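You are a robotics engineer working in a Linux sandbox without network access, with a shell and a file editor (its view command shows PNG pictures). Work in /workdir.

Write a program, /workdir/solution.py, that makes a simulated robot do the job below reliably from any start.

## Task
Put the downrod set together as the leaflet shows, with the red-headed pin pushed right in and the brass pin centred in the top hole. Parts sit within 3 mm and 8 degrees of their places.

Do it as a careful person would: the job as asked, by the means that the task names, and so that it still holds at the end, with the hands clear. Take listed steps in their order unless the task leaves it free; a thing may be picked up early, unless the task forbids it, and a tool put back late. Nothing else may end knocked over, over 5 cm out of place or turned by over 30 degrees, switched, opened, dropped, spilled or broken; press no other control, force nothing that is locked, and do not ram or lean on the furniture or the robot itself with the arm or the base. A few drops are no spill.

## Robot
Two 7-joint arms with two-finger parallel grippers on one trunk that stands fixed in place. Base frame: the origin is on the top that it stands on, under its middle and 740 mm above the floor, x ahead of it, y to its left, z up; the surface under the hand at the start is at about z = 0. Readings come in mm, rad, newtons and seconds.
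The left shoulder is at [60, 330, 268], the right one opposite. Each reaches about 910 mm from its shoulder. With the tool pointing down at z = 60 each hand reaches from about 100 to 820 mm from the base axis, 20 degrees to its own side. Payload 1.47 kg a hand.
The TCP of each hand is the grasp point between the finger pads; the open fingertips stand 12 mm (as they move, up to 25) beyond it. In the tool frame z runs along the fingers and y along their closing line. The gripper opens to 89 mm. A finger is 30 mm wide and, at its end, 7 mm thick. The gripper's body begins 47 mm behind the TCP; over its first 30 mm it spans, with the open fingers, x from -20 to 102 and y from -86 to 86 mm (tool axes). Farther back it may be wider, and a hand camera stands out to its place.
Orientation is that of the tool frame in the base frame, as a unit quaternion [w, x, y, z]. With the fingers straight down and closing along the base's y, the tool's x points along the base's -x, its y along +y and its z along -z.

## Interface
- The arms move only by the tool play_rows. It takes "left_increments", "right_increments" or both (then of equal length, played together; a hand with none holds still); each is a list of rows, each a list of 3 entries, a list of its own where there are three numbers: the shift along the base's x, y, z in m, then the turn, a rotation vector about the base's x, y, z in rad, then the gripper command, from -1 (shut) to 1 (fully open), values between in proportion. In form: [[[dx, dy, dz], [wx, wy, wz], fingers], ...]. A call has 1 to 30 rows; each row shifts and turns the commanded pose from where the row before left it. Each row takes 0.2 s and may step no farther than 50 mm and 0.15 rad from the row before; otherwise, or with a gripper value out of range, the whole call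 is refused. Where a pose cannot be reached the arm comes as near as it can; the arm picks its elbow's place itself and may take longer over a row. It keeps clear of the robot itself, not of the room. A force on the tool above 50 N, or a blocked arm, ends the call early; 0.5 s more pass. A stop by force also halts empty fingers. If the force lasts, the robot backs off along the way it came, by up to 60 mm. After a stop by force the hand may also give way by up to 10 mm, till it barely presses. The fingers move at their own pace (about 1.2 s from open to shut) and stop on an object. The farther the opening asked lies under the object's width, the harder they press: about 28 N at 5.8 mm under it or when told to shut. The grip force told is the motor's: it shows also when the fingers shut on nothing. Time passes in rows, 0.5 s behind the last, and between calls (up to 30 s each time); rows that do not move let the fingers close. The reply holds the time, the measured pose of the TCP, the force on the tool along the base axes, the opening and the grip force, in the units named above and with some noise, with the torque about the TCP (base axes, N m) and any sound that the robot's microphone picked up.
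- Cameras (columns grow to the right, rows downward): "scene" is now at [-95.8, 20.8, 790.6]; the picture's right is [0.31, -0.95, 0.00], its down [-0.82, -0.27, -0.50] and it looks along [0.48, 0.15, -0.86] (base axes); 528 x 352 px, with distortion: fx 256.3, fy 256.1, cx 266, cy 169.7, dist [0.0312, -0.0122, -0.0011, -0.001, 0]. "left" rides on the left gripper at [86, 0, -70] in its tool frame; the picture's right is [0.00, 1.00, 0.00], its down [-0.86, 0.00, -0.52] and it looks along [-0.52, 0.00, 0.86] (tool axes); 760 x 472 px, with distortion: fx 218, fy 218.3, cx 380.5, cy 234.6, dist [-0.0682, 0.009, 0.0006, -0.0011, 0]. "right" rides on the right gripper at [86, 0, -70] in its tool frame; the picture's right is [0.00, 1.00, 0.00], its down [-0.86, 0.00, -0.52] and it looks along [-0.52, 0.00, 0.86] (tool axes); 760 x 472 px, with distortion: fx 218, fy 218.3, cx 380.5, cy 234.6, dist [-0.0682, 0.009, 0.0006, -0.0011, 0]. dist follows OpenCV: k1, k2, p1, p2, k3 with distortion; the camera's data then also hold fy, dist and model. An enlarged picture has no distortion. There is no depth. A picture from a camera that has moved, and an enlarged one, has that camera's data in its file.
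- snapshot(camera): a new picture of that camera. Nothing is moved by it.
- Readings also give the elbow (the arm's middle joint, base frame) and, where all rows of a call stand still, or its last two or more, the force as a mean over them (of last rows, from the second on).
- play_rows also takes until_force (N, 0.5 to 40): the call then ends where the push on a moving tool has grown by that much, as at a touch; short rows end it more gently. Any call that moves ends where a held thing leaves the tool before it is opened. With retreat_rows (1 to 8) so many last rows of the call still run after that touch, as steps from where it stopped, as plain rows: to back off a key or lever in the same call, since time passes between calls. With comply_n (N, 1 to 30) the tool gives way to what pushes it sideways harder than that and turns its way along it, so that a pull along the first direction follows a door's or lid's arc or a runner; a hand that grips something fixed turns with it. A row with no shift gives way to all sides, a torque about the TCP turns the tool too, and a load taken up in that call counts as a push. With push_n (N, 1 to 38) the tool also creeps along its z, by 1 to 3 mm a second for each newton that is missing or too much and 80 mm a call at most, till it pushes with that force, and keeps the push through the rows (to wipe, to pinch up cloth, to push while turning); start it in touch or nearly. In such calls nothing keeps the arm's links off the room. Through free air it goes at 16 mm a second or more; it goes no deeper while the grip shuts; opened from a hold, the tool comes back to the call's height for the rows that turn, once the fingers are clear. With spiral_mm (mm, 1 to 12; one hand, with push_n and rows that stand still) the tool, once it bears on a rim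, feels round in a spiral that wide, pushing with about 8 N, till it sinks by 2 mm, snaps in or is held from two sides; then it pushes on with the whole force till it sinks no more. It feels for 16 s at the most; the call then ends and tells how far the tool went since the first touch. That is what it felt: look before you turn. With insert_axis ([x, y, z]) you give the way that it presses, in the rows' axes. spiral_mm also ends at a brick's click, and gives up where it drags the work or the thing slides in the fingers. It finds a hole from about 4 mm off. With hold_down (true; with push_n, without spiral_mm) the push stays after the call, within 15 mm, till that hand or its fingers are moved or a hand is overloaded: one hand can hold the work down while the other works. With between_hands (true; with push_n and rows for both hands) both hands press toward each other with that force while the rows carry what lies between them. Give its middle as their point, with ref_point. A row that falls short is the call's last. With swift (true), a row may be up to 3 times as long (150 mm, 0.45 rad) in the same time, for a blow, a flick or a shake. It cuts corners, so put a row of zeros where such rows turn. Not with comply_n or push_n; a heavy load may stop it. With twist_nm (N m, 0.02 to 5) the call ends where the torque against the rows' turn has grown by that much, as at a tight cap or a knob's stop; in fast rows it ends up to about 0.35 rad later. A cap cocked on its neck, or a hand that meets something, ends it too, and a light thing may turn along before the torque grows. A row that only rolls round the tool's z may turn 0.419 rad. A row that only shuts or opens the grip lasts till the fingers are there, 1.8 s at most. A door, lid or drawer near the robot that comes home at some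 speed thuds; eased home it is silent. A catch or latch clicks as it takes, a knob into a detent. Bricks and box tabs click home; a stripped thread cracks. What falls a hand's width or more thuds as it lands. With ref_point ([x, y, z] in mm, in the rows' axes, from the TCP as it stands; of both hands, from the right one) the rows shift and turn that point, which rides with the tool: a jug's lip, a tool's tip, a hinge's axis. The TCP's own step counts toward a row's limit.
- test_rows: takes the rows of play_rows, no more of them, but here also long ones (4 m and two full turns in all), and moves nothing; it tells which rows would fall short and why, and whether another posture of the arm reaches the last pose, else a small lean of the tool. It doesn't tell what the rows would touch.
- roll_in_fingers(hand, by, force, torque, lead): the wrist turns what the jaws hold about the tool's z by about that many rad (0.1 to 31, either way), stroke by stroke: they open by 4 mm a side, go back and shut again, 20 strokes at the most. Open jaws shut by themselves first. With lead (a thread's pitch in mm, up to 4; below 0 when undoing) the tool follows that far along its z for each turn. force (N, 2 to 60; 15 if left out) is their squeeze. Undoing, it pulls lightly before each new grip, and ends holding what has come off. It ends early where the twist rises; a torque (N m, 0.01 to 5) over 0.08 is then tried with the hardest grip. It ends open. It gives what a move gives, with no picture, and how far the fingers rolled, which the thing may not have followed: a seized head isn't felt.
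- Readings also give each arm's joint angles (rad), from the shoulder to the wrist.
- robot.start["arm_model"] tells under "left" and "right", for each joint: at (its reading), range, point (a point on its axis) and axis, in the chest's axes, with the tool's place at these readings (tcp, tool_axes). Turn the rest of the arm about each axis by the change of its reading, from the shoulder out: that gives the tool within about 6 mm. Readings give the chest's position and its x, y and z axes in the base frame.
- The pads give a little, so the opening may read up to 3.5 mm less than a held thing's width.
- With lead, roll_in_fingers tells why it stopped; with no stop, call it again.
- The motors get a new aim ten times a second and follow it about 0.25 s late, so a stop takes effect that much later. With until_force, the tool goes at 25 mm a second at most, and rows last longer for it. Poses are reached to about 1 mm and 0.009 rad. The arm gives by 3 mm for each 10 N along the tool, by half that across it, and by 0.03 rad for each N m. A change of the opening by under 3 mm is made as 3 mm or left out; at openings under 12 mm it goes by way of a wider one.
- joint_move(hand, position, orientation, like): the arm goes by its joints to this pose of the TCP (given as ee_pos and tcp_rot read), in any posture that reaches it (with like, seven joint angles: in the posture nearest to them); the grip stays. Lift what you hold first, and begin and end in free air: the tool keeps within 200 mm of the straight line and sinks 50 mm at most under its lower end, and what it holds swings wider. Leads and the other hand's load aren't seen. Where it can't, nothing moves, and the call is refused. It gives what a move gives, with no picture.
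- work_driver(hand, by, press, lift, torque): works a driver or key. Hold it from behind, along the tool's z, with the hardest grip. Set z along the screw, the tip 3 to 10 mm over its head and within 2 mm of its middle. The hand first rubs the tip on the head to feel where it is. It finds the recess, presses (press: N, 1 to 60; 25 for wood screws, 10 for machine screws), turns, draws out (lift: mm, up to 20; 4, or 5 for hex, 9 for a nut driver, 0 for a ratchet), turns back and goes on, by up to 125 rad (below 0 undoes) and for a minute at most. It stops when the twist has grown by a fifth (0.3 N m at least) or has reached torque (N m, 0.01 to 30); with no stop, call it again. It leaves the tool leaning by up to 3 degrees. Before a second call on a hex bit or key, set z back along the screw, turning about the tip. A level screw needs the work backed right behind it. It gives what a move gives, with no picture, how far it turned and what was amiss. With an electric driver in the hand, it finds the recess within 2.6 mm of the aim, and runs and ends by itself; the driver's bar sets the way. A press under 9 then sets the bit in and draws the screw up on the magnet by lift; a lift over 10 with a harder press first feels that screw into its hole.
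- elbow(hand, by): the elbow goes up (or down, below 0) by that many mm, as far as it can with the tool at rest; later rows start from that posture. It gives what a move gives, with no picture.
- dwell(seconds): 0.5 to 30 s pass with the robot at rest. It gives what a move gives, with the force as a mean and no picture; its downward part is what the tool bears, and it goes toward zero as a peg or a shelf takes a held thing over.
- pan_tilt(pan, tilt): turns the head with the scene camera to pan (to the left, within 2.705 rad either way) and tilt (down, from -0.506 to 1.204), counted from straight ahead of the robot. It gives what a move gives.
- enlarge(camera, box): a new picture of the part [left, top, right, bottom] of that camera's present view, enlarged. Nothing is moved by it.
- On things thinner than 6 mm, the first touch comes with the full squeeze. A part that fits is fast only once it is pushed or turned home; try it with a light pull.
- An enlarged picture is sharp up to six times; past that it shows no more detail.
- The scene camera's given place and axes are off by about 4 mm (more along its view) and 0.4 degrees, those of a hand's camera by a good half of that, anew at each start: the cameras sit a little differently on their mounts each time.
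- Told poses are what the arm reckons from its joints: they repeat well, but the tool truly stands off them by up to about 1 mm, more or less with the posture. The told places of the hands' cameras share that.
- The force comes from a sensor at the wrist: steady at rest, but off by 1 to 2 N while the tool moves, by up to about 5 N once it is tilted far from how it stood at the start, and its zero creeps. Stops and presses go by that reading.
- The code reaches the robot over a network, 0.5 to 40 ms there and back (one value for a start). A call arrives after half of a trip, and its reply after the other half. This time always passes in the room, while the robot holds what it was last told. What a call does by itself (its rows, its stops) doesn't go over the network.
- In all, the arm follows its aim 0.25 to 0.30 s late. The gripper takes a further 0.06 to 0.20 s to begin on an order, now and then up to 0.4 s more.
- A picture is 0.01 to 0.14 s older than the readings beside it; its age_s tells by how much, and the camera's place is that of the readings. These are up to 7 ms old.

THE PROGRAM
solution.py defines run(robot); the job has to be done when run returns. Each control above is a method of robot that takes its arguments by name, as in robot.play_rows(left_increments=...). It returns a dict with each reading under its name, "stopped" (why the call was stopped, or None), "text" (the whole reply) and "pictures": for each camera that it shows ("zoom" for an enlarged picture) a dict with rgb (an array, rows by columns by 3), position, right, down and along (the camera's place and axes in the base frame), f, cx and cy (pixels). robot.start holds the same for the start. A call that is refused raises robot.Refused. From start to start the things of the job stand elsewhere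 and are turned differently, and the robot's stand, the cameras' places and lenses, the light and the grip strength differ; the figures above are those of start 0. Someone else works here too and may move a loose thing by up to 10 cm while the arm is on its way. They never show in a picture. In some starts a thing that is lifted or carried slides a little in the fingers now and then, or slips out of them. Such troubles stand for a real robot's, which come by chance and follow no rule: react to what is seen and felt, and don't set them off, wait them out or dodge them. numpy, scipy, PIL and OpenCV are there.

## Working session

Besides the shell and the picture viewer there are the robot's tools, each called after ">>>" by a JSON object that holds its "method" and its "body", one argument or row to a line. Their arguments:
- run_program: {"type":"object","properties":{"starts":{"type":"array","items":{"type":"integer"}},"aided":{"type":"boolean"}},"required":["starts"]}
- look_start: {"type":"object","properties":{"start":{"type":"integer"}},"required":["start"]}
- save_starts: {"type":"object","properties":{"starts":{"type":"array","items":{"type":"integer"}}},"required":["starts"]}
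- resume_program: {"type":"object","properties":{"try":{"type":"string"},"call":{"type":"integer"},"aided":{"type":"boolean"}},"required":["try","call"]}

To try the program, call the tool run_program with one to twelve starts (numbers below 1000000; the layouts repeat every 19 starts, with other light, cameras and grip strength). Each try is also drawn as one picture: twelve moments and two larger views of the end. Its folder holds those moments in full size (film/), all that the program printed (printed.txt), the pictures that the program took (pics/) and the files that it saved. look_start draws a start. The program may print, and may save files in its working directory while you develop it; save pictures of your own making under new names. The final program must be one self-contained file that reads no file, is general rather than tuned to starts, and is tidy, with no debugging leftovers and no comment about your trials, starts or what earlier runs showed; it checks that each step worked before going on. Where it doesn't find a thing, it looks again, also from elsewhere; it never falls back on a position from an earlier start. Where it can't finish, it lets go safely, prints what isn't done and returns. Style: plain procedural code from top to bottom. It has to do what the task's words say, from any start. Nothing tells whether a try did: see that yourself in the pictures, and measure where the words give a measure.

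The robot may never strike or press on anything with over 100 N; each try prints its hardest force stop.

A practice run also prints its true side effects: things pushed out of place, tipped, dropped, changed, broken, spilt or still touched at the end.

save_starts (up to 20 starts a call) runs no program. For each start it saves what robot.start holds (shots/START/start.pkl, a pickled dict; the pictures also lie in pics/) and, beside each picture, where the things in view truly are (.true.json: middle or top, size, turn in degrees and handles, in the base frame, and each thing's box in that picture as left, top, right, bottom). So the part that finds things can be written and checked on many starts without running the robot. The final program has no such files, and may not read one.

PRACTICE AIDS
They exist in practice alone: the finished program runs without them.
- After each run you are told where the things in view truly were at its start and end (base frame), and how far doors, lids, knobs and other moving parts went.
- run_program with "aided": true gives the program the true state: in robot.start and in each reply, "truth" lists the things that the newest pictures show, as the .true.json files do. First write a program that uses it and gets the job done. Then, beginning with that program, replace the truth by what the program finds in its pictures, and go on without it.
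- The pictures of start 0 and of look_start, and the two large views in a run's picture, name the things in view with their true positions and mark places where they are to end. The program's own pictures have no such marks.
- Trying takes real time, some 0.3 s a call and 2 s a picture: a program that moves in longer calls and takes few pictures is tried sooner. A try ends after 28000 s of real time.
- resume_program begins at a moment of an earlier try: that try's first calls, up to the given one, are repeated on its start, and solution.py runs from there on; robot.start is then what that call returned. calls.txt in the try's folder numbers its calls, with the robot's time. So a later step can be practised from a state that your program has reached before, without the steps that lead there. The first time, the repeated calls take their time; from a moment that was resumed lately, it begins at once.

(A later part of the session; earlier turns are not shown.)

```bash
cd /workdir && cat src/c_vision.py
```

```text
# ---------------------------------------------------------------- outlines in pictures

def project(view, points):
    q = (points - view["eye"]) @ view["axes"]
    depth = np.maximum(q[..., 2], 1.0)
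    x, y = q[..., 0] / depth, q[..., 1] / depth
    r2 = np.minimum(x * x + y * y, 4.0)
    scale = view["f"] * (1 + view["dist"][0] * r2 + view["dist"][1] * r2 * r2)
    return np.stack([x * scale + view["cx"], y * scale + view["cy"]], -1)


def on_plane(view, pixels, z):
    """Where the rays through these pixels of an enlarged picture meet the level z."""
    ray = np.insert((pixels - [view["cx"], view["cy"]]) / view["f"], 2, 1.0, -1) @ view["axes"].T
    return view["eye"] + ray * (z - view["eye"][2]) / np.minimum(ray[..., 2:], -1e-3)


def in_picture(view, pixels, border=4):
    size = np.array(view["rgb"].shape[1::-1])
    return ((pixels >= border) & (pixels < size - border)).all(-1)


def sample(image, pixels):
    where = np.ascontiguousarray(pixels.reshape(-1, pixels.shape[-2], 2), np.float32)
    return cv2.remap(image, where, None, cv2.INTER_LINEAR).reshape(pixels.shape[:-1] + image.shape[2:])


def gradients(rgb, blur):
    image = cv2.GaussianBlur(np.sqrt(rgb.astype(np.float32) + 12), (0, 0), blur)
    gx, gy = cv2.Sobel(image, -1, 1, 0) * blur / 8, cv2.Sobel(image, -1, 0, 1) * blur / 8
    return np.dstack([(gx * gx).mean(2), (gx * gy).mean(2), (gy * gy).mean(2)])


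def edge_across(gradient, nx, ny):
    across = gradient[..., 0] * nx * nx + 2 * gradient[..., 1] * nx * ny + gradient[..., 2] * ny * ny
    return np.sqrt(np.maximum(3 * across - 2 * (gradient[..., 0] + gradient[..., 2]), 0))


def edges(view, blur, pixels, normals):
    """How strong an edge with the given normal is at each pixel."""
    if blur not in view:
        view[blur] = gradients(view["rgb"], blur)
    return edge_across(sample(view[blur], pixels), normals[..., 0], normals[..., 1])


def soft(strength):
    return strength / (strength + 0.15)


def behind(shape, points, eye, depth):
    """Which points (in the solid's own frame) the solid hides from the eye."""
    ray = points[:, None] + unit(eye - points)[:, None] * np.arange(0.6, depth, 0.6)[:, None]
    return (gap_to(shape, ray) < -0.5).any(1)


def screened(view, points, name):
    """Which points of the named thing are hidden by the fingers, their load or the parts already fitted."""
    hidden = np.zeros(len(points), bool)
    for screen, (origin, axes) in view["screens"].items():
        if screen != name:
            hidden |= behind(SHAPES[screen], (points - origin) @ axes, (view["eye"] - origin) @ axes, 150)
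    tcp, axes = view["tool"]
    ray = (points - tcp) @ axes + ((view["eye"] - points) @ axes) * np.linspace(0, 0.95, 120)[:, None, None]
    back = fingertip(view["gap"]) + 1 - ray[..., 2]
    out = np.abs(ray[..., 1]) - view["gap"] / 2
    return hidden | ((np.abs(ray[..., 0]) < 17) & (back > 0) & (out > -0.6) & (out < 9 + 0.4 * back)).any(0)


def hole_rims(shape, eye):
    """Points and tangents of the drillings that face the eye."""
    points = np.vstack(shape["holes"])
    tangents = np.vstack([unit(np.roll(rim, -1, 0) - np.roll(rim, 1, 0)) for rim in shape["holes"]])
    facing = (unit(points[:, :2]) * unit(eye[:2] - points[:, :2])).sum(1) > 0.4
    facing |= np.hypot(points[:, 0], points[:, 1]) > 20
    return points[facing], tangents[facing]


def outline(shape, eye):
    """Points and tangents of the rims and silhouettes seen from the eye, in the solid's own frame."""
    if "wires" in shape:
        return shape["wires"]
    corners = shape["profile"]
    sides = np.roll(corners, -1, 0) - corners
    normals = unit(sides[:, ::-1] * [1, -1])
    distance, azimuth = np.hypot(eye[0], eye[1]), bearing(eye)
    found = [hole_rims(shape, eye)] if shape["holes"] else []
    for (r, z), side, before, normal in zip(corners, sides, np.roll(normals, 1, 0), normals):
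        if r > 0:
            t = np.linspace(0, 2 * np.pi, int(np.clip(4.2 * r, 24, 90)), endpoint=False)
            a, b = [n[0] * (distance * np.cos(t) - r) + n[1] * (eye[2] - z) > 0 for n in (before, normal)]
            t = azimuth + t[a | b if before @ normal < 0.8 else a != b]
            found.append((r * heading(t) + z * UP, heading(t + np.pi / 2)))
        graze = normal[0] * r - normal[1] * (eye[2] - z)
        if normal[0] > 0 and abs(graze) < normal[0] * distance:
            count = int(np.ceil(np.linalg.norm(side) / 1.5))
            line = [r, z] + side * (np.arange(count)[:, None] + 0.5) / count
            for t in azimuth + np.array([1, -1]) * np.arccos(graze / (normal[0] * distance)):
                plane = np.array([heading(t), UP])
                found.append((line @ plane, np.tile(unit(side) @ plane, (count, 1))))
    points, tangents = [np.vstack(part) for part in zip(*found)]
    seen = ~behind(shape, points, eye, np.hypot(2 * shape["radius"], shape["height"]))
    return points[seen], tangents[seen]


def traced(name, view, pose, points, tangents):
    """The outline points that show in the picture, with their pixels and normals there."""
    placed, along = pose[0] + points @ pose[1].T, tangents @ pose[1].T
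    pixels = project(view, placed)
    normals = unit(project(view, placed + 0.2 * along) - pixels)[:, ::-1] * [1, -1]
    end_on = np.abs((unit(placed - view["eye"]) * along).sum(1)) > 0.95
    shown = in_picture(view, pixels) & ~end_on & ~screened(view, placed, name)
    return points[shown], pixels[shown], normals[shown]


def match(name, view, pose, reach):
    """Slides the outline by up to reach mm (or a pair: across, down) to its best place; pairs its points with edges."""
    points, pixels, normals = traced(name, view, pose, *outline(SHAPES[name], (view["eye"] - pose[0]) @ pose[1]))
    if len(points) < 12:
        return dict(points=points, normals=normals, target=pixels, weight=np.zeros(len(points)), score=0.0)
    span = np.maximum([2, 2], reach * view["f"] / np.linalg.norm(view["eye"] - pose[0] - pose[1] @ points.mean(0)))
    for blur in (4.0, 2.0, 1.0):
        if blur == 1 or span.max() >= 5 * blur:
            shifts = block(*zip(-span, span), gap=blur if blur > 1 else 0.7)
            scores = soft(edges(view, blur, pixels + shifts[:, None], normals)).mean(1)
            pixels, span = pixels + shifts[scores.argmax()], np.minimum(span, 2.5 * blur)
    steps = np.arange(-3, 3.01, 0.5)
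    strength = edges(view, 1.0, pixels + steps[:, None, None] * normals, normals)
    peak = (strength[1:-1] >= strength[:-2]) & (strength[1:-1] > strength[2:])
    best = (peak * soft(strength[1:-1]) * np.exp(-steps[1:-1, None] ** 2 / 8)).argmax(0)
    low, top, high = [strength[best + k, np.arange(len(best))] for k in range(3)]
    offset = steps[best + 1] + 0.25 * np.clip((high - low) / np.maximum(2 * top - low - high, 1e-6), -1, 1)
    return dict(points=points, normals=normals, target=pixels + offset[:, None] * normals,
                weight=soft(top) * peak[best, np.arange(len(best))], score=scores.max())


def misfit(pairs, view, pose):
    error = project(view, pose[0] + pairs["points"] @ pose[1].T) - pairs["target"]
    return (error * pairs["normals"]).sum(1) * pairs["weight"]


def fit(name, views, pose, spread, reach, frame=LEVEL, pivot=0.0):
    """The pose that best explains the pictures, and its score from 0 to 1.

    spread tells how far the pose may be off along and about the axes of frame; it turns about
    the point of its own z given by pivot."""
    spread = np.array(spread, float)
    x = np.zeros(np.count_nonzero(spread))

    def placed(x):
        change = np.zeros(6)
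        change[spread > 0] = x * spread[spread > 0]
        axes = turn(frame @ change[3:]) @ pose[1]
        return pose[0] + frame @ change[:3] + (pose[1] - axes)[:, 2] * pivot, axes

    def errors(x):
        trial = placed(x)
        return np.hstack([0.5 * misfit(pairs, view, trial) for pairs, view in zip(found, views)] + [x])

    for slide in (reach, reach / 2, np.minimum(reach / 4, 0.5), 0):
        found = [match(name, view, placed(x), slide) for view in views]
        x = least_squares(errors, x, loss="soft_l1", f_scale=0.5, max_nfev=10).x
    return placed(x), np.mean([pairs["score"] for pairs in found])


def hole_evidence(name, view, pose):
    """Positive if the picture shows drillings where the part in this pose would have them."""
    eye = (view["eye"] - pose[0]) @ pose[1]
    points, tangents = hole_rims(SHAPES[name], eye)
    seen = ~behind(SHAPES[name], points, eye, 60)
    _, pixels, normals = traced(name, view, pose, points[seen], tangents[seen])
    return (soft(edges(view, 1.0, pixels, normals)) - 0.3).sum() if len(pixels) else 0.0


def spun(name, views, pose):
    """The pose turned about its z so that its drillings lie on those seen in the last view.

    Between two ways a quarter turn apart, as the coupling's screw holes allow, all the views decide."""
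    options = [(pose[0], pose[1] @ turn(UP * angle)) for angle in np.radians(np.arange(0, 180, 2))]
    best = max(options, key=lambda option: hole_evidence(name, views[-1], option))
    return best if name == "rod" else quartered(views, best)


def quartered(views, pose):
    options = [pose, (pose[0], pose[1] @ turn(UP * np.pi / 2))]
    placed = [[fit("coupling", [view], option, [4, 4, 0, 0, 0, 0.02], 4)[0] for view in views] for option in options]
    scores = [sum(hole_evidence("coupling", view, seen) for view, seen in zip(views, poses)) for poses in placed]
    return options[np.argmax(scores)]


# ---------------------------------------------------------------- finding things on the table

MAP_CORNER, MAP_CELL = np.array([-20.0, -720.0]), 1.5


def leaflet_face(u, v):
    """Points of the leaflet's face, u to the left and v up from the middle of its lower edge."""
    return np.stack([v * np.cos(LEAFLET_SLOPE), u, v * np.sin(LEAFLET_SLOPE)], -1)


def find_leaflet(view):
    """The pose of the middle of the leaflet's lower edge (x into the board), and the likeness."""
    dark = np.array([[".+#".index(c) for c in row] for row in LEAFLET_PRINT], float)
    row, column = (np.indices(dark.shape).reshape(2, -1) + 0.5) / np.array(dark.shape)[:, None]
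    face = leaflet_face(LEAFLET_WIDTH * (0.5 - column), LEAFLET_FACE * (1 - row))
    wanted = unit(dark.mean() - dark.ravel())
    grey = view["rgb"].mean(2).astype(np.float32)
    middle, span = np.array([500.0, 0.0, 0.0]), np.array([300.0, 560.0, 1.2])
    for step, blur in ((16.0, 3.0), (4.0, 1.5)):
        image = cv2.GaussianBlur(grey, (0, 0), blur)
        places = middle[:2] + block((-span[0], span[0]), (-span[1], span[1]), gap=step)
        results = []
        for yaw in middle[2] + np.arange(-span[2], span[2] + 1e-6, step / 160):
            seen = sample(image, project(view, np.insert(places, 2, 0, 1)[:, None] + face @ turn(UP * yaw).T))
            seen -= seen.mean(1, keepdims=True)
            likeness = seen @ wanted / np.hypot(np.linalg.norm(seen, axis=1), 100)
            results.append((likeness.max(), *places[likeness.argmax()], yaw))
        score, *middle = max(results)
        span = np.array([24.0, 24.0, 0.15])
    return (flat(middle), turn(UP * middle[2])), score


def blot(mask, view, points, margin):
    """Clears from a picture's mask what the hull of these points covers."""
    hull = cv2.convexHull(np.clip(project(view, points), -2e4, 2e4).astype(np.int32))
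    cv2.fillConvexPoly(mask, hull, 0)
    cv2.polylines(mask, [hull], True, 0, 2 * margin)


def open_table(view):
    """A mask of the picture without the leaflet, the robot's feet and what is far away."""
    height, width = view["rgb"].shape[:2]
    ground = on_plane(view, np.dstack(np.meshgrid(np.arange(width), np.arange(height))), 0)
    mask = ((np.abs(ground[..., 0] - 350) < 370) & (np.abs(ground[..., 1]) < 720)).astype(np.uint8)
    origin, axes = world["leaflet"]
    mask[((ground - origin) @ axes)[..., 0] > LEAFLET_DEPTH] = 0
    corners = leaflet_face(*block((-LEAFLET_WIDTH / 2, LEAFLET_WIDTH / 2), (0, LEAFLET_FACE), gap=60).T)
    blot(mask, view, origin + np.vstack([corners, corners * [1, 1, 0]]) @ axes.T, 6)
    for foot in (*SHOULDER.values(), np.zeros(3)):
        blot(mask, view, foot + circle(62, 0, 16), 1)
    for name, pose in view["screens"].items():
        blot(mask, view, skin_of(name, pose), 2)
    for side in (1, -1):
        pad = block((-17, 17), (0, 16), (-20, fingertip(view["gap"]) + 1), gap=50) + [0, view["gap"] / 2, 0]
        blot(mask, view, view["tool"][0] + (pad * [1, side, 1]) @ view["tool"][1].T, 2)
    return mask


def colours(view, mask):
    """Masks of the colours of the parts, judged against the bare table."""
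    rgb = cv2.GaussianBlur(view["rgb"].astype(np.float32), (0, 0), 0.8) + 4
    pale = (mask > 0) & (rgb.min(2) > 0.65 * rgb.max(2)) & (rgb.mean(2) > 0.6 * np.percentile(rgb, 70))
    table = np.median(rgb[pale], 0) if pale.sum() > 500 else np.median(rgb, (0, 1))
    r, g, b = np.moveaxis(rgb / table, 2, 0)
    light = (r + g + b) / 3
    found = dict(red=(r > 1.6 * g) & (r > 1.6 * b) & (r > 0.5),
                 gold=(g > 1.35 * b) & (r > 1.55 * b) & (r < 1.55 * g) & (r > 0.4),
                 blue=(b > 1.5 * r) & (b > 1.2 * g))
    plain = ~(found["red"] | found["gold"] | found["blue"])
    found.update(dark=plain & (light < 0.7) & (g < 1.3 * r), pale=plain & (light > 0.6))
    return {name: (where & (mask > 0)).astype(np.uint8) for name, where in found.items()}


def circle_mean(layers, view, radius, z):
    """For each place on the map, the mean of the layers round a level circle over that place.

    The layers show the picture as cast on the table; each point takes the one for its direction."""
    grow = view["eye"][2] / (view["eye"][2] - z)
    offsets = np.round(circle(radius * grow / MAP_CELL, 0, 32)).astype(int)
    total = sum(np.roll(layers[k // 2 % len(layers)], -offset[:2], (0, 1)) for k, offset in enumerate(offsets))
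    under = (view["eye"][1::-1] - MAP_CORNER[::-1]) / MAP_CELL
    back = np.column_stack([grow * np.eye(2), (1 - grow) * under])
    return cv2.warpAffine(total / 32, back, total.shape[::-1], flags=cv2.INTER_LINEAR | cv2.WARP_INVERSE_MAP)


def find_standing(view, mask, tints, names):
    """Candidates (score, name, pose) for the parts that stand on the table."""
    cells = MAP_CORNER + MAP_CELL * np.moveaxis(np.indices((500, 960)), 0, -1)
    pixels = project(view, np.insert(cells, 2, 0, -1))
    gradient = gradients(sample(view["rgb"], pixels), 1.0)
    valid = cv2.erode(sample(mask, pixels), np.ones((5, 5), np.uint8))
    rims = [valid * soft(edge_across(gradient, np.sin(a), np.cos(a))).astype(np.float32)
            for a in (np.arange(8) + 0.25) * np.pi / 8]
    candidates = []
    for name in names:
        sign = SIGNS[name]
        tint = [sample(tints[sign["colour"]], pixels).astype(np.float32)]
        likeness = (np.mean([circle_mean(rims, view, *rim) for rim in sign["rims"]], 0)
                    * np.mean([circle_mean(tint, view, *face) for face in sign["faces"]], 0) ** 2)
        for _ in range(3):
            cell = np.unravel_index(likeness.argmax(), likeness.shape)
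            if likeness[cell] < 0.1:
                break
            pose, score = fit(name, [view], (flat(cells[cell]), LEVEL), [3, 3, 0, 0, 0, 0], 2)
            candidates.append((np.sqrt(score * likeness[cell]), name, pose))
            cv2.circle(likeness, (int(cell[1]), int(cell[0])), 20, 0, -1)
    return candidates


def blobs(view, mask, z):
    """The mask's patches as points on the level z, the largest first."""
    count, labels, stats, _ = cv2.connectedComponentsWithStats(cv2.dilate(mask, np.ones((3, 3), np.uint8)))
    order = [k for k in 1 + np.argsort(-stats[1:, cv2.CC_STAT_AREA]) if stats[k, cv2.CC_STAT_AREA] > 20]
    return [on_plane(view, np.argwhere((labels == k) & (mask > 0))[:, ::-1], z) for k in order[:6]]


def find_rod(view, tints):
    """Candidates (score, name, pose) for the rod from its blue holder, for pictures in which its top is unclear."""
    candidates = []
    for patch in blobs(view, tints["blue"], 15):
        pose, score = fit("rod", [view], (flat(patch.mean(0)), LEVEL), [5, 5, 0, 0, 0, 0], 12)
        pixels = project(view, pose[0] + np.arange(45, 120, 10)[:, None] * UP)
        dark = (in_picture(view, pixels) * sample(tints["dark"], pixels)).mean()
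        candidates.append((0.8 * np.sqrt(score) * min(dark / 0.8, 1), "rod", pose))
    return candidates


def lying(name, point, yaw):
    """The pose of a pin that lies with the middle of its coloured part at this point."""
    direction = unit(heading(yaw) + UP * (RED_SLOPE if name == "red" else 0))
    return point - direction * PIN_BELLIES[name][0], axes_along(direction)


def find_pin(view, tint, name):
    """Candidates (score, name, pose) for a pin, from the patches of its colour."""
    candidates = []
    for patch in blobs(view, tint, PIN_BELLIES[name][1]):
        middle, size, angle = cv2.minAreaRect(patch[:, :2].astype(np.float32))
        if not (8 < max(size) < 32 if name == "red" else 15 < max(size) < 58 and min(size) < 18):
            continue
        point = np.array([*middle, patch[0, 2]])
        yaws = np.arange(0, 360, 10) if name == "red" else angle + 90 * (size[1] > size[0]) + np.arange(-8, 9, 4)
        poses = [lying(name, point, yaw) for yaw in np.radians(yaws)]
        pose = max(poses, key=lambda pose: match(name, view, pose, 3)["score"])
        pose, score = fit(name, [view], pose, [3, 3, 0, 0, 0, 0.1], 3, pivot=SHAPES[name]["height"] / 2)
        candidates.append((score, name, pose))
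    return candidates


def find_rest(view, blue):
    """The pose of the pin rest if all of it shows in the picture."""
    for patch in blobs(view, blue, REST_BLOCKS[0][4]):
        middle, size, angle = cv2.minAreaRect(patch[:, :2].astype(np.float32))
        if 82 < max(size) < 105 and 56 < min(size) < 78:
            yaw = np.radians(angle + 90 * (size[1] > size[0]))
            return max((fit("rest", [view], (flat(middle), turn(UP * (yaw + half))), [3, 3, 0, 0, 0, 0.05], 6)
                        for half in (0, np.pi)), key=lambda result: result[1])[0]
    return None


def coarse(view, point, grain):
    """The view with its picture made so small that a pixel covers grain mm at the point."""
    by = max(grain * view["f"] / np.linalg.norm(view["eye"] - point), 1)
    return dict({key: value for key, value in view.items() if isinstance(key, str)},
                rgb=cv2.resize(view["rgb"], None, fx=1 / by, fy=1 / by, interpolation=cv2.INTER_AREA),
                f=view["f"] / by, cx=(view["cx"] + 0.5) / by - 0.5, cy=(view["cy"] + 0.5) / by - 0.5)


def grounded(name, eye, point, axes):
    """The pose of a part that touches the table in this attitude, with its middle in line with the point."""
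    middle = axes[:, 2] * SHAPES[name]["height"] / 2
    z = middle[2] - (SHAPES[name]["skin"] @ axes[2]).min()
    return eye + (point - eye) * (eye[2] - z) / (eye[2] - point[2]) - middle, axes


def any_attitude(name, views, point, yaw, reach, hints=()):
    """The pose and score of a part that may lie any way round, seen in line with this point."""
    slopes = np.radians((-25, -12, 0, 12, 25) if name == "rod" else (-65, -40, -15, 15, 35, 60))
    yaws = yaw + np.radians((-6, 0, 6) if name == "rod" else np.arange(0, 360, 30))
    attitudes = [axes_along(heading(a) + np.tan(slope) * UP) for slope in slopes for a in yaws]
    eye, rough = views[-1]["eye"], coarse(views[-1], point, 0.8)
    poses = [grounded(name, eye, point, axes) for axes in attitudes + [LEVEL, turn([np.pi, 0, 0])]]
    poses = sorted(poses, key=lambda pose: -match(name, rough, pose, reach)["score"])[:6] + list(hints)
    spread = [10, 10, 6 * (len(views) > 1), 0.2, 0.2, 0.2]
    for grain, slide, keep in ((0.8, reach, 3), (0.35, 2, 1), (0, 1, 1)):
        small = [coarse(view, point, grain) for view in views]
        results = sorted((fit(name, small, pose, spread, slide, pivot=SHAPES[name]["height"] / 2) for pose in poses),
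                         key=lambda result: -result[1])[:keep]
        poses = [pose if spread[2] else grounded(name, eye, middle_of(name, pose), pose[1]) for pose, _ in results]
    pose, score = results[0]
    return reversed_pose(name, pose) if name in ("rod", "ring") and pose[1][2, 2] < 0 else pose, score


def find_fallen(view, mask, tint, name):
    """Candidates (score, name, pose) for a part in any attitude, from the edges that the mask leaves."""
    gradient = gradients(view["rgb"], 1.0)
    busy = mask * (gradient[..., 0] + gradient[..., 2] > 0.04).astype(np.uint8)
    across = max(2 * SHAPES[name]["radius"], SHAPES[name]["height"])
    candidates = []
    for patch in blobs(view, cv2.morphologyEx(busy, cv2.MORPH_CLOSE, np.ones((11, 11), np.uint8)), 15):
        middle, size, angle = cv2.minAreaRect(patch[:, :2].astype(np.float32))
        if 0.55 * across < max(size) < 1.7 * across and min(size) > 0.7 * SHAPES[name]["radius"]:
            yaw = np.radians(angle + 90 * (size[1] > size[0]))
            pose, score = any_attitude(name, [view], np.array([*middle, 15]), yaw, 0.2 * across)
            pixels = project(view, skin_of(name, pose))
            coloured = sample(cv2.dilate(tint * mask, np.ones((5, 5), np.uint8)), pixels).mean()
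            shown = (in_picture(view, pixels) * sample(mask, pixels)).mean()
            candidates.append((score * min(coloured / 0.7, 1) * min(shown / 0.85, 1) ** 2, name, pose))
    return candidates
```

```bash
cd /workdir && cat src/d_robot.py
```

```text
# ---------------------------------------------------------------- the robot and what it knows

SIDE = dict(left=1, right=-1)
SHOULDER = dict(left=np.array([60.0, 330.0, 0.0]), right=np.array([60.0, -330.0, 0.0]))
CAMERA_AT = np.array([85.7, 0.0, -70.4])
CAMERA_AXES = turn([0, -0.5434, 0]) @ turn(UP * np.pi / 2)
WRIST = 247.0     # how far the wrist is behind the TCP
STEP = 30.0       # how far a hand travels in one row

now = {}          # the newest readings
aim = {}          # hand -> the pose it was last told
jaws = {}         # hand -> the opening it was last told
cameras = {}      # hand -> its camera's lens and the corrections to its place
held = {}         # hand -> (name, pose in the tool frame) of what it holds
holds = {}        # hand -> the width of its grip, and whether its load can be fitted directly from it
way_out = {}      # hand -> the pose to back off to when its work at close quarters is over
parked = set()    # the hands that are out of the way
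baulked = set()   # the hands that could not bring the pin now at hand to its hole
botched = []      # the grasps that have failed since the last one that held
barred = []       # (hand, pose) for each pose that an arm has failed to get to
parts = {}        # name -> pose of each part that has been found and is not held
measured = set()  # the parts whose pose comes from a close look
lost = {}         # name -> where a part was last, which may now lie any way round
fitted = []       # the parts that are in their place
world = {}        # where the leaflet, the rod's holder and the pin rest are


def fingertip(gap):
    """How far the fingertips stand beyond the TCP at this opening."""
    return np.interp(gap, [20, 45, 67, 89], [25.3, 23.3, 19.3, 12.0])


def tool_axes(yaw, pitch=0.0, roll=0.0):
    """Fingers down, the camera on the side given by yaw; pitch lowers the camera's side."""
    return turn(UP * yaw) @ turn([0, pitch, 0]) @ turn([roll, 0, 0]) @ np.diag([1.0, -1.0, -1.0])


def yaw_of(axes):
    return bearing(np.cross(UP, axes[:, 1]) + axes[:, 0])


def pose_of(hand):
    w, x, y, z = now[hand + "_tcp_rot"]
    return np.array(now[hand + "_ee_pos"], float), Rotation.from_quat([x, y, z, w]).as_matrix()


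def gap_of(hand):
    """The opening that the fingers have or are on their way to."""
    return holds[hand]["width"] if hand in held else jaws[hand]


def other(hand):
    return "left" if hand == "right" else "right"


def forget(name):
    """Notes that a part is not where it was thought to be."""
    lost[name] = middle_of(name, parts.pop(name))
    measured.discard(name)
    if name in fitted:
        fitted.remove(name)


# ---------------------------------------------------------------- keeping clear

def crust(*spans, gap):
    """Points on the faces of a box."""
    points = block(*spans, gap=gap)
    return points[((points == points.min(0)) | (points == points.max(0))).any(1)]


@functools.cache
def hand_points(gap):
    """Points on the hand, its camera and its wrist, in the tool frame."""
    tip, half = fingertip(gap), gap / 2
    finger = np.vstack([crust((-15, 15), (half, half + 7), (tip - 11, tip), gap=5),
                        crust((-15, 15), (half, half + 13), (tip - 30, tip - 11), gap=9),
                        crust((-15, 15), (half, half + 24), (tip - 50, tip - 30), gap=12),
                        crust((-15, 15), (half, 52 + 0.38 * gap), (-90, tip - 52), gap=14)])
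    points = [finger, finger * [1, -1, 1],
              crust((-24, 24), (-54, 54), (-80, -47), gap=12), crust((-33, 33), (-54, 54), (-150, -95), gap=16),
              crust((-58, -30), (-17, 17), (-118, -80), gap=14), crust((72, 110), (-22, 22), (-97, -65), gap=12),
              crust((37, 80), (-18, 18), (-122, -92), gap=15)]
    return np.vstack(points + [circle(50, z, 12) for z in (-160, -200, -240, -280)])


def laden_points(hand):
    """Points on the hand as it is now and on its load."""
    return np.vstack([hand_points(gap_of(hand))] + ([skin_of(*held[hand])] if hand in held else []))


def obstacles_but(*without):
    """What stands on the table, as upright rounded boxes: x, y, yaw, half length and width, rounding, top."""
    rows = [(0, 0, 0, 0, 0, 42, 800)]
    for x, y, _ in SHOULDER.values():
        rows += [(x, y, 0, 0, 0, 66, 16), (x, y, 0, 0, 0, 52, 330)]
    for name, pose in parts.items():
        if name not in without:
            rows += boxes_of(name, pose)
    if "holder" in world:
        rows += [(*world["holder"][:2], 0, 0, 0, 20, 30), (*world["holder"][:2], 0, 0, 0, 42, 5)]
    if "rest" in world:
        origin, axes = world["rest"]
        rows += [(*(origin + axes @ [x, y, 0])[:2], bearing(axes[:, 0]), length, width, 0, top)
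                 for x, y, length, width, top in REST_BLOCKS]
    return np.array(rows, float)


def boxes_of(name, pose):
    axis = pose[1][:, 2]
    if abs(axis[2]) < 0.98:
        frame = turn(UP * bearing(axis))
        points = skin_of(name, pose) @ frame
        low, high = points.min(0), points.max(0)
        return [(*(frame @ (low + high) / 2)[:2], bearing(axis), *(high - low)[:2] / 2, 0, high[2])]
    radius, z = SHAPES[name]["profile"].T
    middle, z = middle_of(name, pose), pose[0][2] + axis[2] * z
    shoulder = z[radius > 0.8 * radius.max()].max()
    neck = radius[z >= min(shoulder + 1, z.max())].max()
    return [(*middle[:2], 0, 0, 0, radius.max(), shoulder), (*middle[:2], 0, 0, 0, neck, z.max())]


def box_gaps(points, obstacles):
    x, y, yaw, length, width, rounding, top = obstacles.T
    dx, dy = points[:, :1] - x, points[:, 1:2] - y
    u = np.abs(dx * np.cos(yaw) + dy * np.sin(yaw)) - length
    v = np.abs(dy * np.cos(yaw) - dx * np.sin(yaw)) - width
    out = np.hypot(np.maximum(u, 0), np.maximum(v, 0)) + np.minimum(np.maximum(u, v), 0) - rounding
    over = points[:, 2:] - top
    return np.hypot(np.maximum(out, 0), np.maximum(over, 0)) + np.minimum(np.maximum(out, over), 0)


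def wall_gap(points):
    """How far the points are from the wall that stands close behind the leaflet."""
    return LEAFLET_DEPTH - (points - world["leaflet"][0]) @ world["leaflet"][1][:, 0]


def leaflet_gap(points):
    """How far the points are from the leaflet and from the wall, less a margin for each."""
    deep, along, high = ((points - world["leaflet"][0]) @ world["leaflet"][1]).T
    board = np.maximum.reduce([high * np.cos(LEAFLET_SLOPE) - deep * np.sin(LEAFLET_SLOPE), -deep,
                               np.abs(along) - LEAFLET_WIDTH / 2, high - LEAFLET_FACE * np.sin(LEAFLET_SLOPE)])
    return np.minimum(board - 12, wall_gap(points) - 48)


def clearance(poses, points, obstacles):
    """The least room, up to 30 mm, that these points of the tool frame have in any of the poses."""
    least = 30.0
    for origin, axes in poses:
        placed = origin + points @ axes.T
        low, high = placed.min(0), placed.max(0)
        aside = np.maximum(low[:2] - obstacles[:, :2], obstacles[:, :2] - high[:2]).max(1)
        near = obstacles[(aside < obstacles[:, 3:6].sum(1) + 30) & (obstacles[:, 6] > low[2] - 30)]
        least = min(least, leaflet_gap(placed).min(), box_gaps(placed, near).min(initial=30),
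                    low[2] if low[2] < -0.5 else 30)
    return least


def room_for(hand, poses, *without):
    """The clearance of the hand as it is now, with its load, from all but the named parts."""
    return clearance(poses, laden_points(hand), obstacles_but(*without))


def twist_of(hand, pose):
    """How far the camera's side is turned from the side that faces away from the shoulder."""
    return wrap(yaw_of(pose[1]) - bearing(pose[0] - SHOULDER[hand]))


def outward(hand, pose):
    """How much the fingers point away from the hand's shoulder, from -1 to 1."""
    return pose[1][:, 2] @ unit(flat(pose[0] - SHOULDER[hand]))


def wrist_room(hand, poses):
    """The least room of the forearm's end, which stands out beside the tool's axis.

    It comes low where the tool leans, and may swing right under the axis if the fingers point outward."""
    ends = []
    for origin, axes in [pose for pose in poses if pose[1][2, 2] > -0.96]:
        along = axes[:, 2]
        side = flat(-along if outward(hand, (origin, axes)) > 0.2 else SHOULDER[hand] - origin + WRIST * along)
        ends.append(origin - WRIST * along + align(-UP, along) @ unit(side) * 76)
    if not ends:
        return np.inf
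    ends = np.array(ends)
    return min(ends[:, 2].min(), leaflet_gap(ends).min(), box_gaps(ends, obstacles_but()).min()) - 55


def elbow_room(hand, wrist, lean, twist):
    """The elbow's room from the wall. It may swing out sideways the more, the more the tool leans and twists."""
    swivel = min(0.4 + lean + 0.8 * max(twist - 1.6, 0), np.pi / 2)
    out = 275 * np.sin(swivel) * heading(bearing(wrist - SHOULDER[hand]) + np.pi / 2)
    return wall_gap((wrist + SHOULDER[hand]) / 2 + np.array([out, -out])).min() - 75


def roomy(hand, pose):
    """A place near the pose's where the hand, raised high, is well in reach and clear of the robot itself."""
    place, rival = flat(pose[0]), SHOULDER[other(hand)]
    limits = [(SHOULDER[hand], 210, 600), (np.zeros(3), 200, np.inf), (rival, 240, np.inf),
              (rival - 105 * flat(pose[1][:, 0]), 175, np.inf)]
    for centre, least, most in limits * 4:
        distance = max(apart(place, centre), 1.0)
        if not least <= distance <= most:
            place = centre + (place - centre) * min(max(distance, least), most) / distance
    return place


def strain(hand, pose):
    """A cost for how awkward a pose is for the arm; infinite where it is hopeless."""
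    wrist = pose[0] - WRIST * pose[1][:, 2]
    stretch = apart(wrist, SHOULDER[hand])
    twist = abs(twist_of(hand, pose))
    lean = np.arccos(np.clip(-pose[1][2, 2], -1, 1))
    if (twist > 2.6 or not 140 < stretch < 725 or apart(wrist, SHOULDER[other(hand)]) < 145
            or outward(hand, pose) > 0.65 or wrist_room(hand, [pose]) < 10
            or elbow_room(hand, wrist, lean, twist) < 10):
        return np.inf
    return (np.interp(stretch, [140, 170, 240, 450, 725], [90, 14, 0, 0, 8]) + 0.8 * twist + 8 * max(twist - 2, 0)
            + 0.2 * apart(roomy(hand, pose), pose[0]) + 10 * max(outward(hand, pose), 0)
            + 100 * sum(arm == hand and unlike(pose, place) < 70 for arm, place in barred))


# ---------------------------------------------------------------- moving

def straight(start, goal, step=STEP):
    spin = turn_between(start[1], goal[1])
    count = int(np.ceil(max(np.linalg.norm(goal[0] - start[0]) / step, np.linalg.norm(spin) / 0.13, 1e-3)))
    return [(start[0] + s * (goal[0] - start[0]), turn(s * spin) @ start[1]) for s in np.arange(1, count + 1) / count]


def swing(hand, start, goal):
    """A path round the shoulder that never turns the camera towards it, where the wrist's range ends."""
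    ends, leans = [], []
    for origin, axes in (start, goal):
        azimuth = bearing(origin - SHOULDER[hand])
        ends.append([apart(origin, SHOULDER[hand]), azimuth, origin[2], azimuth + wrap(yaw_of(axes) - azimuth)])
        leans.append(turn(-UP * yaw_of(axes)) @ axes)
    change, spin = np.subtract(ends[1], ends[0]), turn_between(*leans)
    length = np.linalg.norm(change[:3] * [1, max(ends[0][0], ends[1][0]), 1])
    count = int(np.ceil(max(length / STEP, np.hypot(change[3], np.linalg.norm(spin)) / 0.13, 1e-3)))
    path = []
    for s in np.arange(1, count + 1) / count:
        radius, azimuth, z, yaw = ends[0] + s * change
        path.append((SHOULDER[hand] + radius * heading(azimuth) + z * UP, turn(UP * yaw) @ turn(s * spin) @ leans[0]))
    return path


def ascent(hand, end, height, shares):
    """A path from an end of a route up to the height. Between these shares of its rise it draws to a roomy place."""
    origin, axes = end
    top = max(height, origin[2])
    first, second = np.interp(shares, [0, 1], [np.clip(90, origin[2], top), top])
    place, path = roomy(hand, end), [end]
    for corner in (flat(origin) + first * UP, place + second * UP, place + top * UP):
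        if np.linalg.norm(corner - path[-1][0]) > 0.01:
            path += straight(path[-1], (corner, axes))
    return path


def routes(hand, goal):
    """Clear ways to the goal: straight if it is near, then the lowest of each kind that goes up, across and down."""
    start = aim[hand]
    points, obstacles = laden_points(hand), obstacles_but()
    at_ends = min(18, clearance([start, goal], points, obstacles) - 0.5)
    if np.linalg.norm(goal[0] - start[0]) < 120 and np.linalg.norm(turn_between(start[1], goal[1])) < 0.3:
        if clearance(straight(start, goal, 10), points, obstacles) >= max(at_ends, 1):
            yield straight(start, goal)
    lowest = 62 - min((points @ axes[2]).min() for axes in (start[1], goal[1]))
    heights = np.arange(max(lowest, min(start[0][2], goal[0][2])), 420, 25)
    margins = (28, 14, at_ends) if hand in held else (14, at_ends)
    cramped = any(apart(roomy(hand, end), end[0]) > 1 for end in (start, goal))
    for shares in ((0, 1), (0, 0.2), (1, 1)) if cramped else ((1, 1),):
        for across, height in itertools.product(margins, heights):
            up, down = [ascent(hand, end, height, shares) for end in (start, goal)]
            over = swing(hand, up[-1], down[-1])
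            between = [((a[0] + b[0]) / 2, a[1]) for a, b in zip(over, over[1:])]
            if (clearance(up + down, points, obstacles) >= min(at_ends, max(at_ends - 4, 1))
                    and clearance(over + between, points, obstacles) >= across
                    and wrist_room(hand, up + over + down) >= min(20, wrist_room(hand, [start, goal]) - 3)):
                yield up[1:] + over + down[-2::-1]
                break


def rows_for(hand, path):
    command = float(np.clip(jaws[hand] / 44.5 - 1, -1, 1))
    return [[((b[0] - a[0]) / 1000).tolist(), turn_between(a[1], b[1]).tolist(), command]
            for a, b in zip([aim[hand]] + path, path)]


def reachable(robot, hand, path):
    picked = [path[k] for k in np.unique(np.linspace(len(path) - 1, 0, min(len(path), 30)).round().astype(int))]
    try:
        reply = robot.test_rows(**{hand + "_increments": rows_for(hand, picked)})
    except robot.Refused:
        return False
    return not reply.get(hand + " hand would fall short")


def play(robot, hand, path, **options):
    """Follows the path and comes to rest. False if a touch that was asked for ended it."""
    parked.discard(hand)
    path = path + path[-1:] * 2
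    rows = rows_for(hand, path)
    for first in range(0, len(rows), 30):
        now.update(robot.play_rows(**{hand + "_increments": rows[first:first + 30]}, **options))
        stop = now["stopped"] or ""
        origin, axes = aim[hand] = pose_of(hand)
        if hand in held and ("left the tool" in stop or now[hand + "_grip_width"] < gap_of(hand) - 3):
            jaws[hand] = gap_of(hand) + 12
            name, seat = held.pop(hand)
            lost[name] = middle_of(name, compose(aim[hand], seat))
            raise Setback(f"the {TITLES[name]} slipped out of the fingers")
        if "as was asked" in stop:
            return False
        due, slack = path[:first + 30][-1], 1 if first + 30 >= len(rows) else 4
        off, askew = origin - due[0], turn_between(due[1], axes)
        if stop or np.linalg.norm(off) > 4 * slack or np.linalg.norm(askew) > 0.04 * slack:
            barred.append((hand, path[-1]))
            if np.linalg.norm(now[hand + "_force"]) > 8:
                way_out.setdefault(hand, shifted(aim[hand], 20 * UP))
            raise Setback(stop or f"the {hand} arm fell short of its pose")
    aim[hand] = due[0] + 0.3 * off, turn(0.3 * askew) @ due[1]
    return True


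def move(robot, hand, goal, step=STEP):
    play(robot, hand, straight(aim[hand], goal, step))


def feel(robot, hand, goal, force=5.0, step=5.0):
    """Moves gently to the goal. False if something was touched on the way."""
    return play(robot, hand, straight(aim[hand], goal, step), until_force=force)


def grip(robot, hand, gap):
    jaws[hand] = gap
    play(robot, hand, [aim[hand]] * 2)
    return now[hand + "_grip_width"]


def back_off(robot, hand):
    move(robot, hand, way_out.pop(hand), step=15)


def travel(robot, hand, goal, then=()):
    """Travels to the goal if a way is clear and the poses after it can be reached as well.

    On a long way the elbow drifts down, so it is raised again."""
    for path in routes(hand, goal):
        if reachable(robot, hand, path + list(then)):
            play(robot, hand, path)
            if abs(np.sin(now[hand + "_joint angles"][2])) > 0.35:
                now.update(robot.elbow(hand=hand, by=300))
            return True
    return False


def go(robot, hand, goal, then=()):
    """Travels to a place of work, once the other hand is out of the way."""
    if strain(hand, goal) == np.inf or room_for(hand, [goal]) < 2:
        return False
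    park(robot, other(hand))
    return travel(robot, hand, goal, then)


def unwind(robot, hand):
    """Brings an empty arm whose shoulder or wrist has turned over back to its plain posture."""
    q = now[hand + "_joint angles"]
    if min(np.cos(q[2]), np.cos(q[4])) > 0 or hand in held:
        return
    twist = float(np.clip(twist_of(hand, aim[hand]), -2, 2))
    for inward, radius in ((0.85, 440), (0.85, 360), (0.3, 360), (-0.4, 360)):
        azimuth = -SIDE[hand] * inward
        goal = SHOULDER[hand] + radius * heading(azimuth) + 380 * UP, tool_axes(azimuth + twist)
        if wall_gap(goal[0]) > 250 and room_for(hand, [goal]) >= 30 and travel(robot, hand, goal):
            q = now[hand + "_joint angles"]
            like = [inward, float(q[1] * np.cos(q[2])), 0.0, q[3], 0.0, abs(q[5]), SIDE[hand] * twist]
            now.update(robot.joint_move(hand=hand, position=now[hand + "_ee_pos"], orientation=now[hand + "_tcp_rot"],
                                        like=like))
            aim[hand] = pose_of(hand)
            return


def park(robot, hand):
    """Takes the hand as far to its own side as the wall allows, or at least high up."""
    if hand in parked:
        return
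    if hand not in held:
        jaws[hand] = 20.0
    unwind(robot, hand)
    goals = []
    for azimuth, radius in ((35, 380), (55, 300), (35, 280), (15, 250), (0, 220), (-15, 215), (-30, 215), (-45, 215)):
        azimuth = SIDE[hand] * np.radians(azimuth)
        goals.append((SHOULDER[hand] + radius * heading(azimuth) + 340 * UP, tool_axes(azimuth + SIDE[hand] * 2.0)))
    for goal in goals + [(roomy(hand, aim[hand]) + 340 * UP, aim[hand][1])]:
        if room_for(hand, [goal]) > 5 and travel(robot, hand, goal):
            break
    parked.add(hand)


# ---------------------------------------------------------------- looking

def plain_view(picture):
    axes = np.column_stack([picture[key] for key in ("right", "down", "along")])
    return dict(rgb=picture["rgb"], f=picture["f"], cx=picture["cx"], cy=picture["cy"],
                dist=picture.get("dist", (0, 0)), eye=np.array(picture["position"], float),
                axes=Rotation.from_matrix(axes).as_matrix())


def mounted(view, mount):
    """The view with its camera placed on the tool by the mount's corrections."""
    view["eye"], view["axes"] = compose(view["tool"], (CAMERA_AT + mount[:3], turn(mount[3:]) @ CAMERA_AXES))
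    return view


def hand_view(hand, picture):
    view, camera = plain_view(picture), cameras[hand]
    axes = turn(camera["tilt"]) @ view["axes"] @ CAMERA_AXES.T
    view.update(tool=(view["eye"] + camera["shift"] - axes @ CAMERA_AT, axes), gap=now[hand + "_grip_width"],
                screens={name: parts[name] for name in fitted})
    if hand in held:
        view["screens"][held[hand][0]] = compose(view["tool"], held[hand][1])
    return mounted(view, camera["mount"])


def zoom(robot, hand, point, radius):
    """An enlarged picture of what lies within radius of the point."""
    lens = mounted(dict(cameras[hand]["lens"], tool=pose_of(hand)), cameras[hand]["mount"])
    size = np.array(lens["rgb"].shape[1::-1], float)
    middle = project(lens, point)
    extent = np.abs(project(lens, point + circle(radius, 0, 8) @ lens["axes"].T) - middle).max(0)
    half = size * np.clip((extent / size).max(), 1 / 12, 0.499)
    middle = np.clip(middle, half, size - half)
    return robot.enlarge(camera=hand, box=[*(middle - half).tolist(), *(middle + half).tolist()])["pictures"]["zoom"]


def look(robot, hand, point, radius):
    return hand_view(hand, zoom(robot, hand, point, radius))


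def calibrate(robot, hand):
    """Finds how the hand's camera sits on the tool, from views of the coupling on all sides that it can reach."""
    spot, camera = parts["coupling"][0], cameras[hand]
    pictures, tools = [], []
    for side, height in ((1, 260), (1, 80), (0, 150), (-1, 80), (-1, 260)):
        options = [(flat(spot) + UP * (height + more), tool_axes(bearing(spot - SHOULDER[hand]) + side * twist))
                   for twist in (1.5, 1.1, 0.7) for more in (0, 40, 90)]
        if any(go(robot, hand, pose) for pose in options[:9 if side else 3]):
            pictures.append(zoom(robot, hand, spot + 18 * UP, 52))
            tools.append(pose_of(hand))
    if len(pictures) < 4:
        return False
    camera["tilt"] += np.mean([turn_between(hand_view(hand, p)["tool"][1], t[1]) for p, t in zip(pictures, tools)], 0)
    camera["shift"] += np.mean([t[0] - hand_view(hand, p)["tool"][0] for p, t in zip(pictures, tools)], 0)
    views = [hand_view(hand, picture) for picture in pictures]
    spread = np.array([3, 3, 3, 0.008, 0.008, 0.008, 8, 8, 0.5, 0.1])
    start = np.array([0, 0, 0, 0, 0, 0, spot[0], spot[1], 0, bearing(parts["coupling"][1][:, 0])])
    x = np.concatenate([camera["mount"], start[6:]])

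    def coupling(x):
        return x[6:9], turn(UP * x[9])

    def errors(x):
        return np.hstack([0.2 * misfit(pairs, mounted(view, x[:6]), coupling(x)) for pairs, view in zip(found, views)]
                         + [(x - start) / spread])

    for reach in (14, 4, 1, 0):
        found = [match("coupling", mounted(view, x[:6]), coupling(x), reach) for view in views]
        x = least_squares(errors, x, loss="soft_l1", x_scale=spread, max_nfev=20).x
    scores = [match("coupling", mounted(view, x[:6]), coupling(x), 0)["score"] for view in views]
    if min(scores) < 0.3:
        forget("coupling")
        raise Setback("the coupling was not where it was expected")
    camera.update(mount=x[:6], known=True)
    parts["coupling"] = quartered(views, coupling(x))
    return True
```

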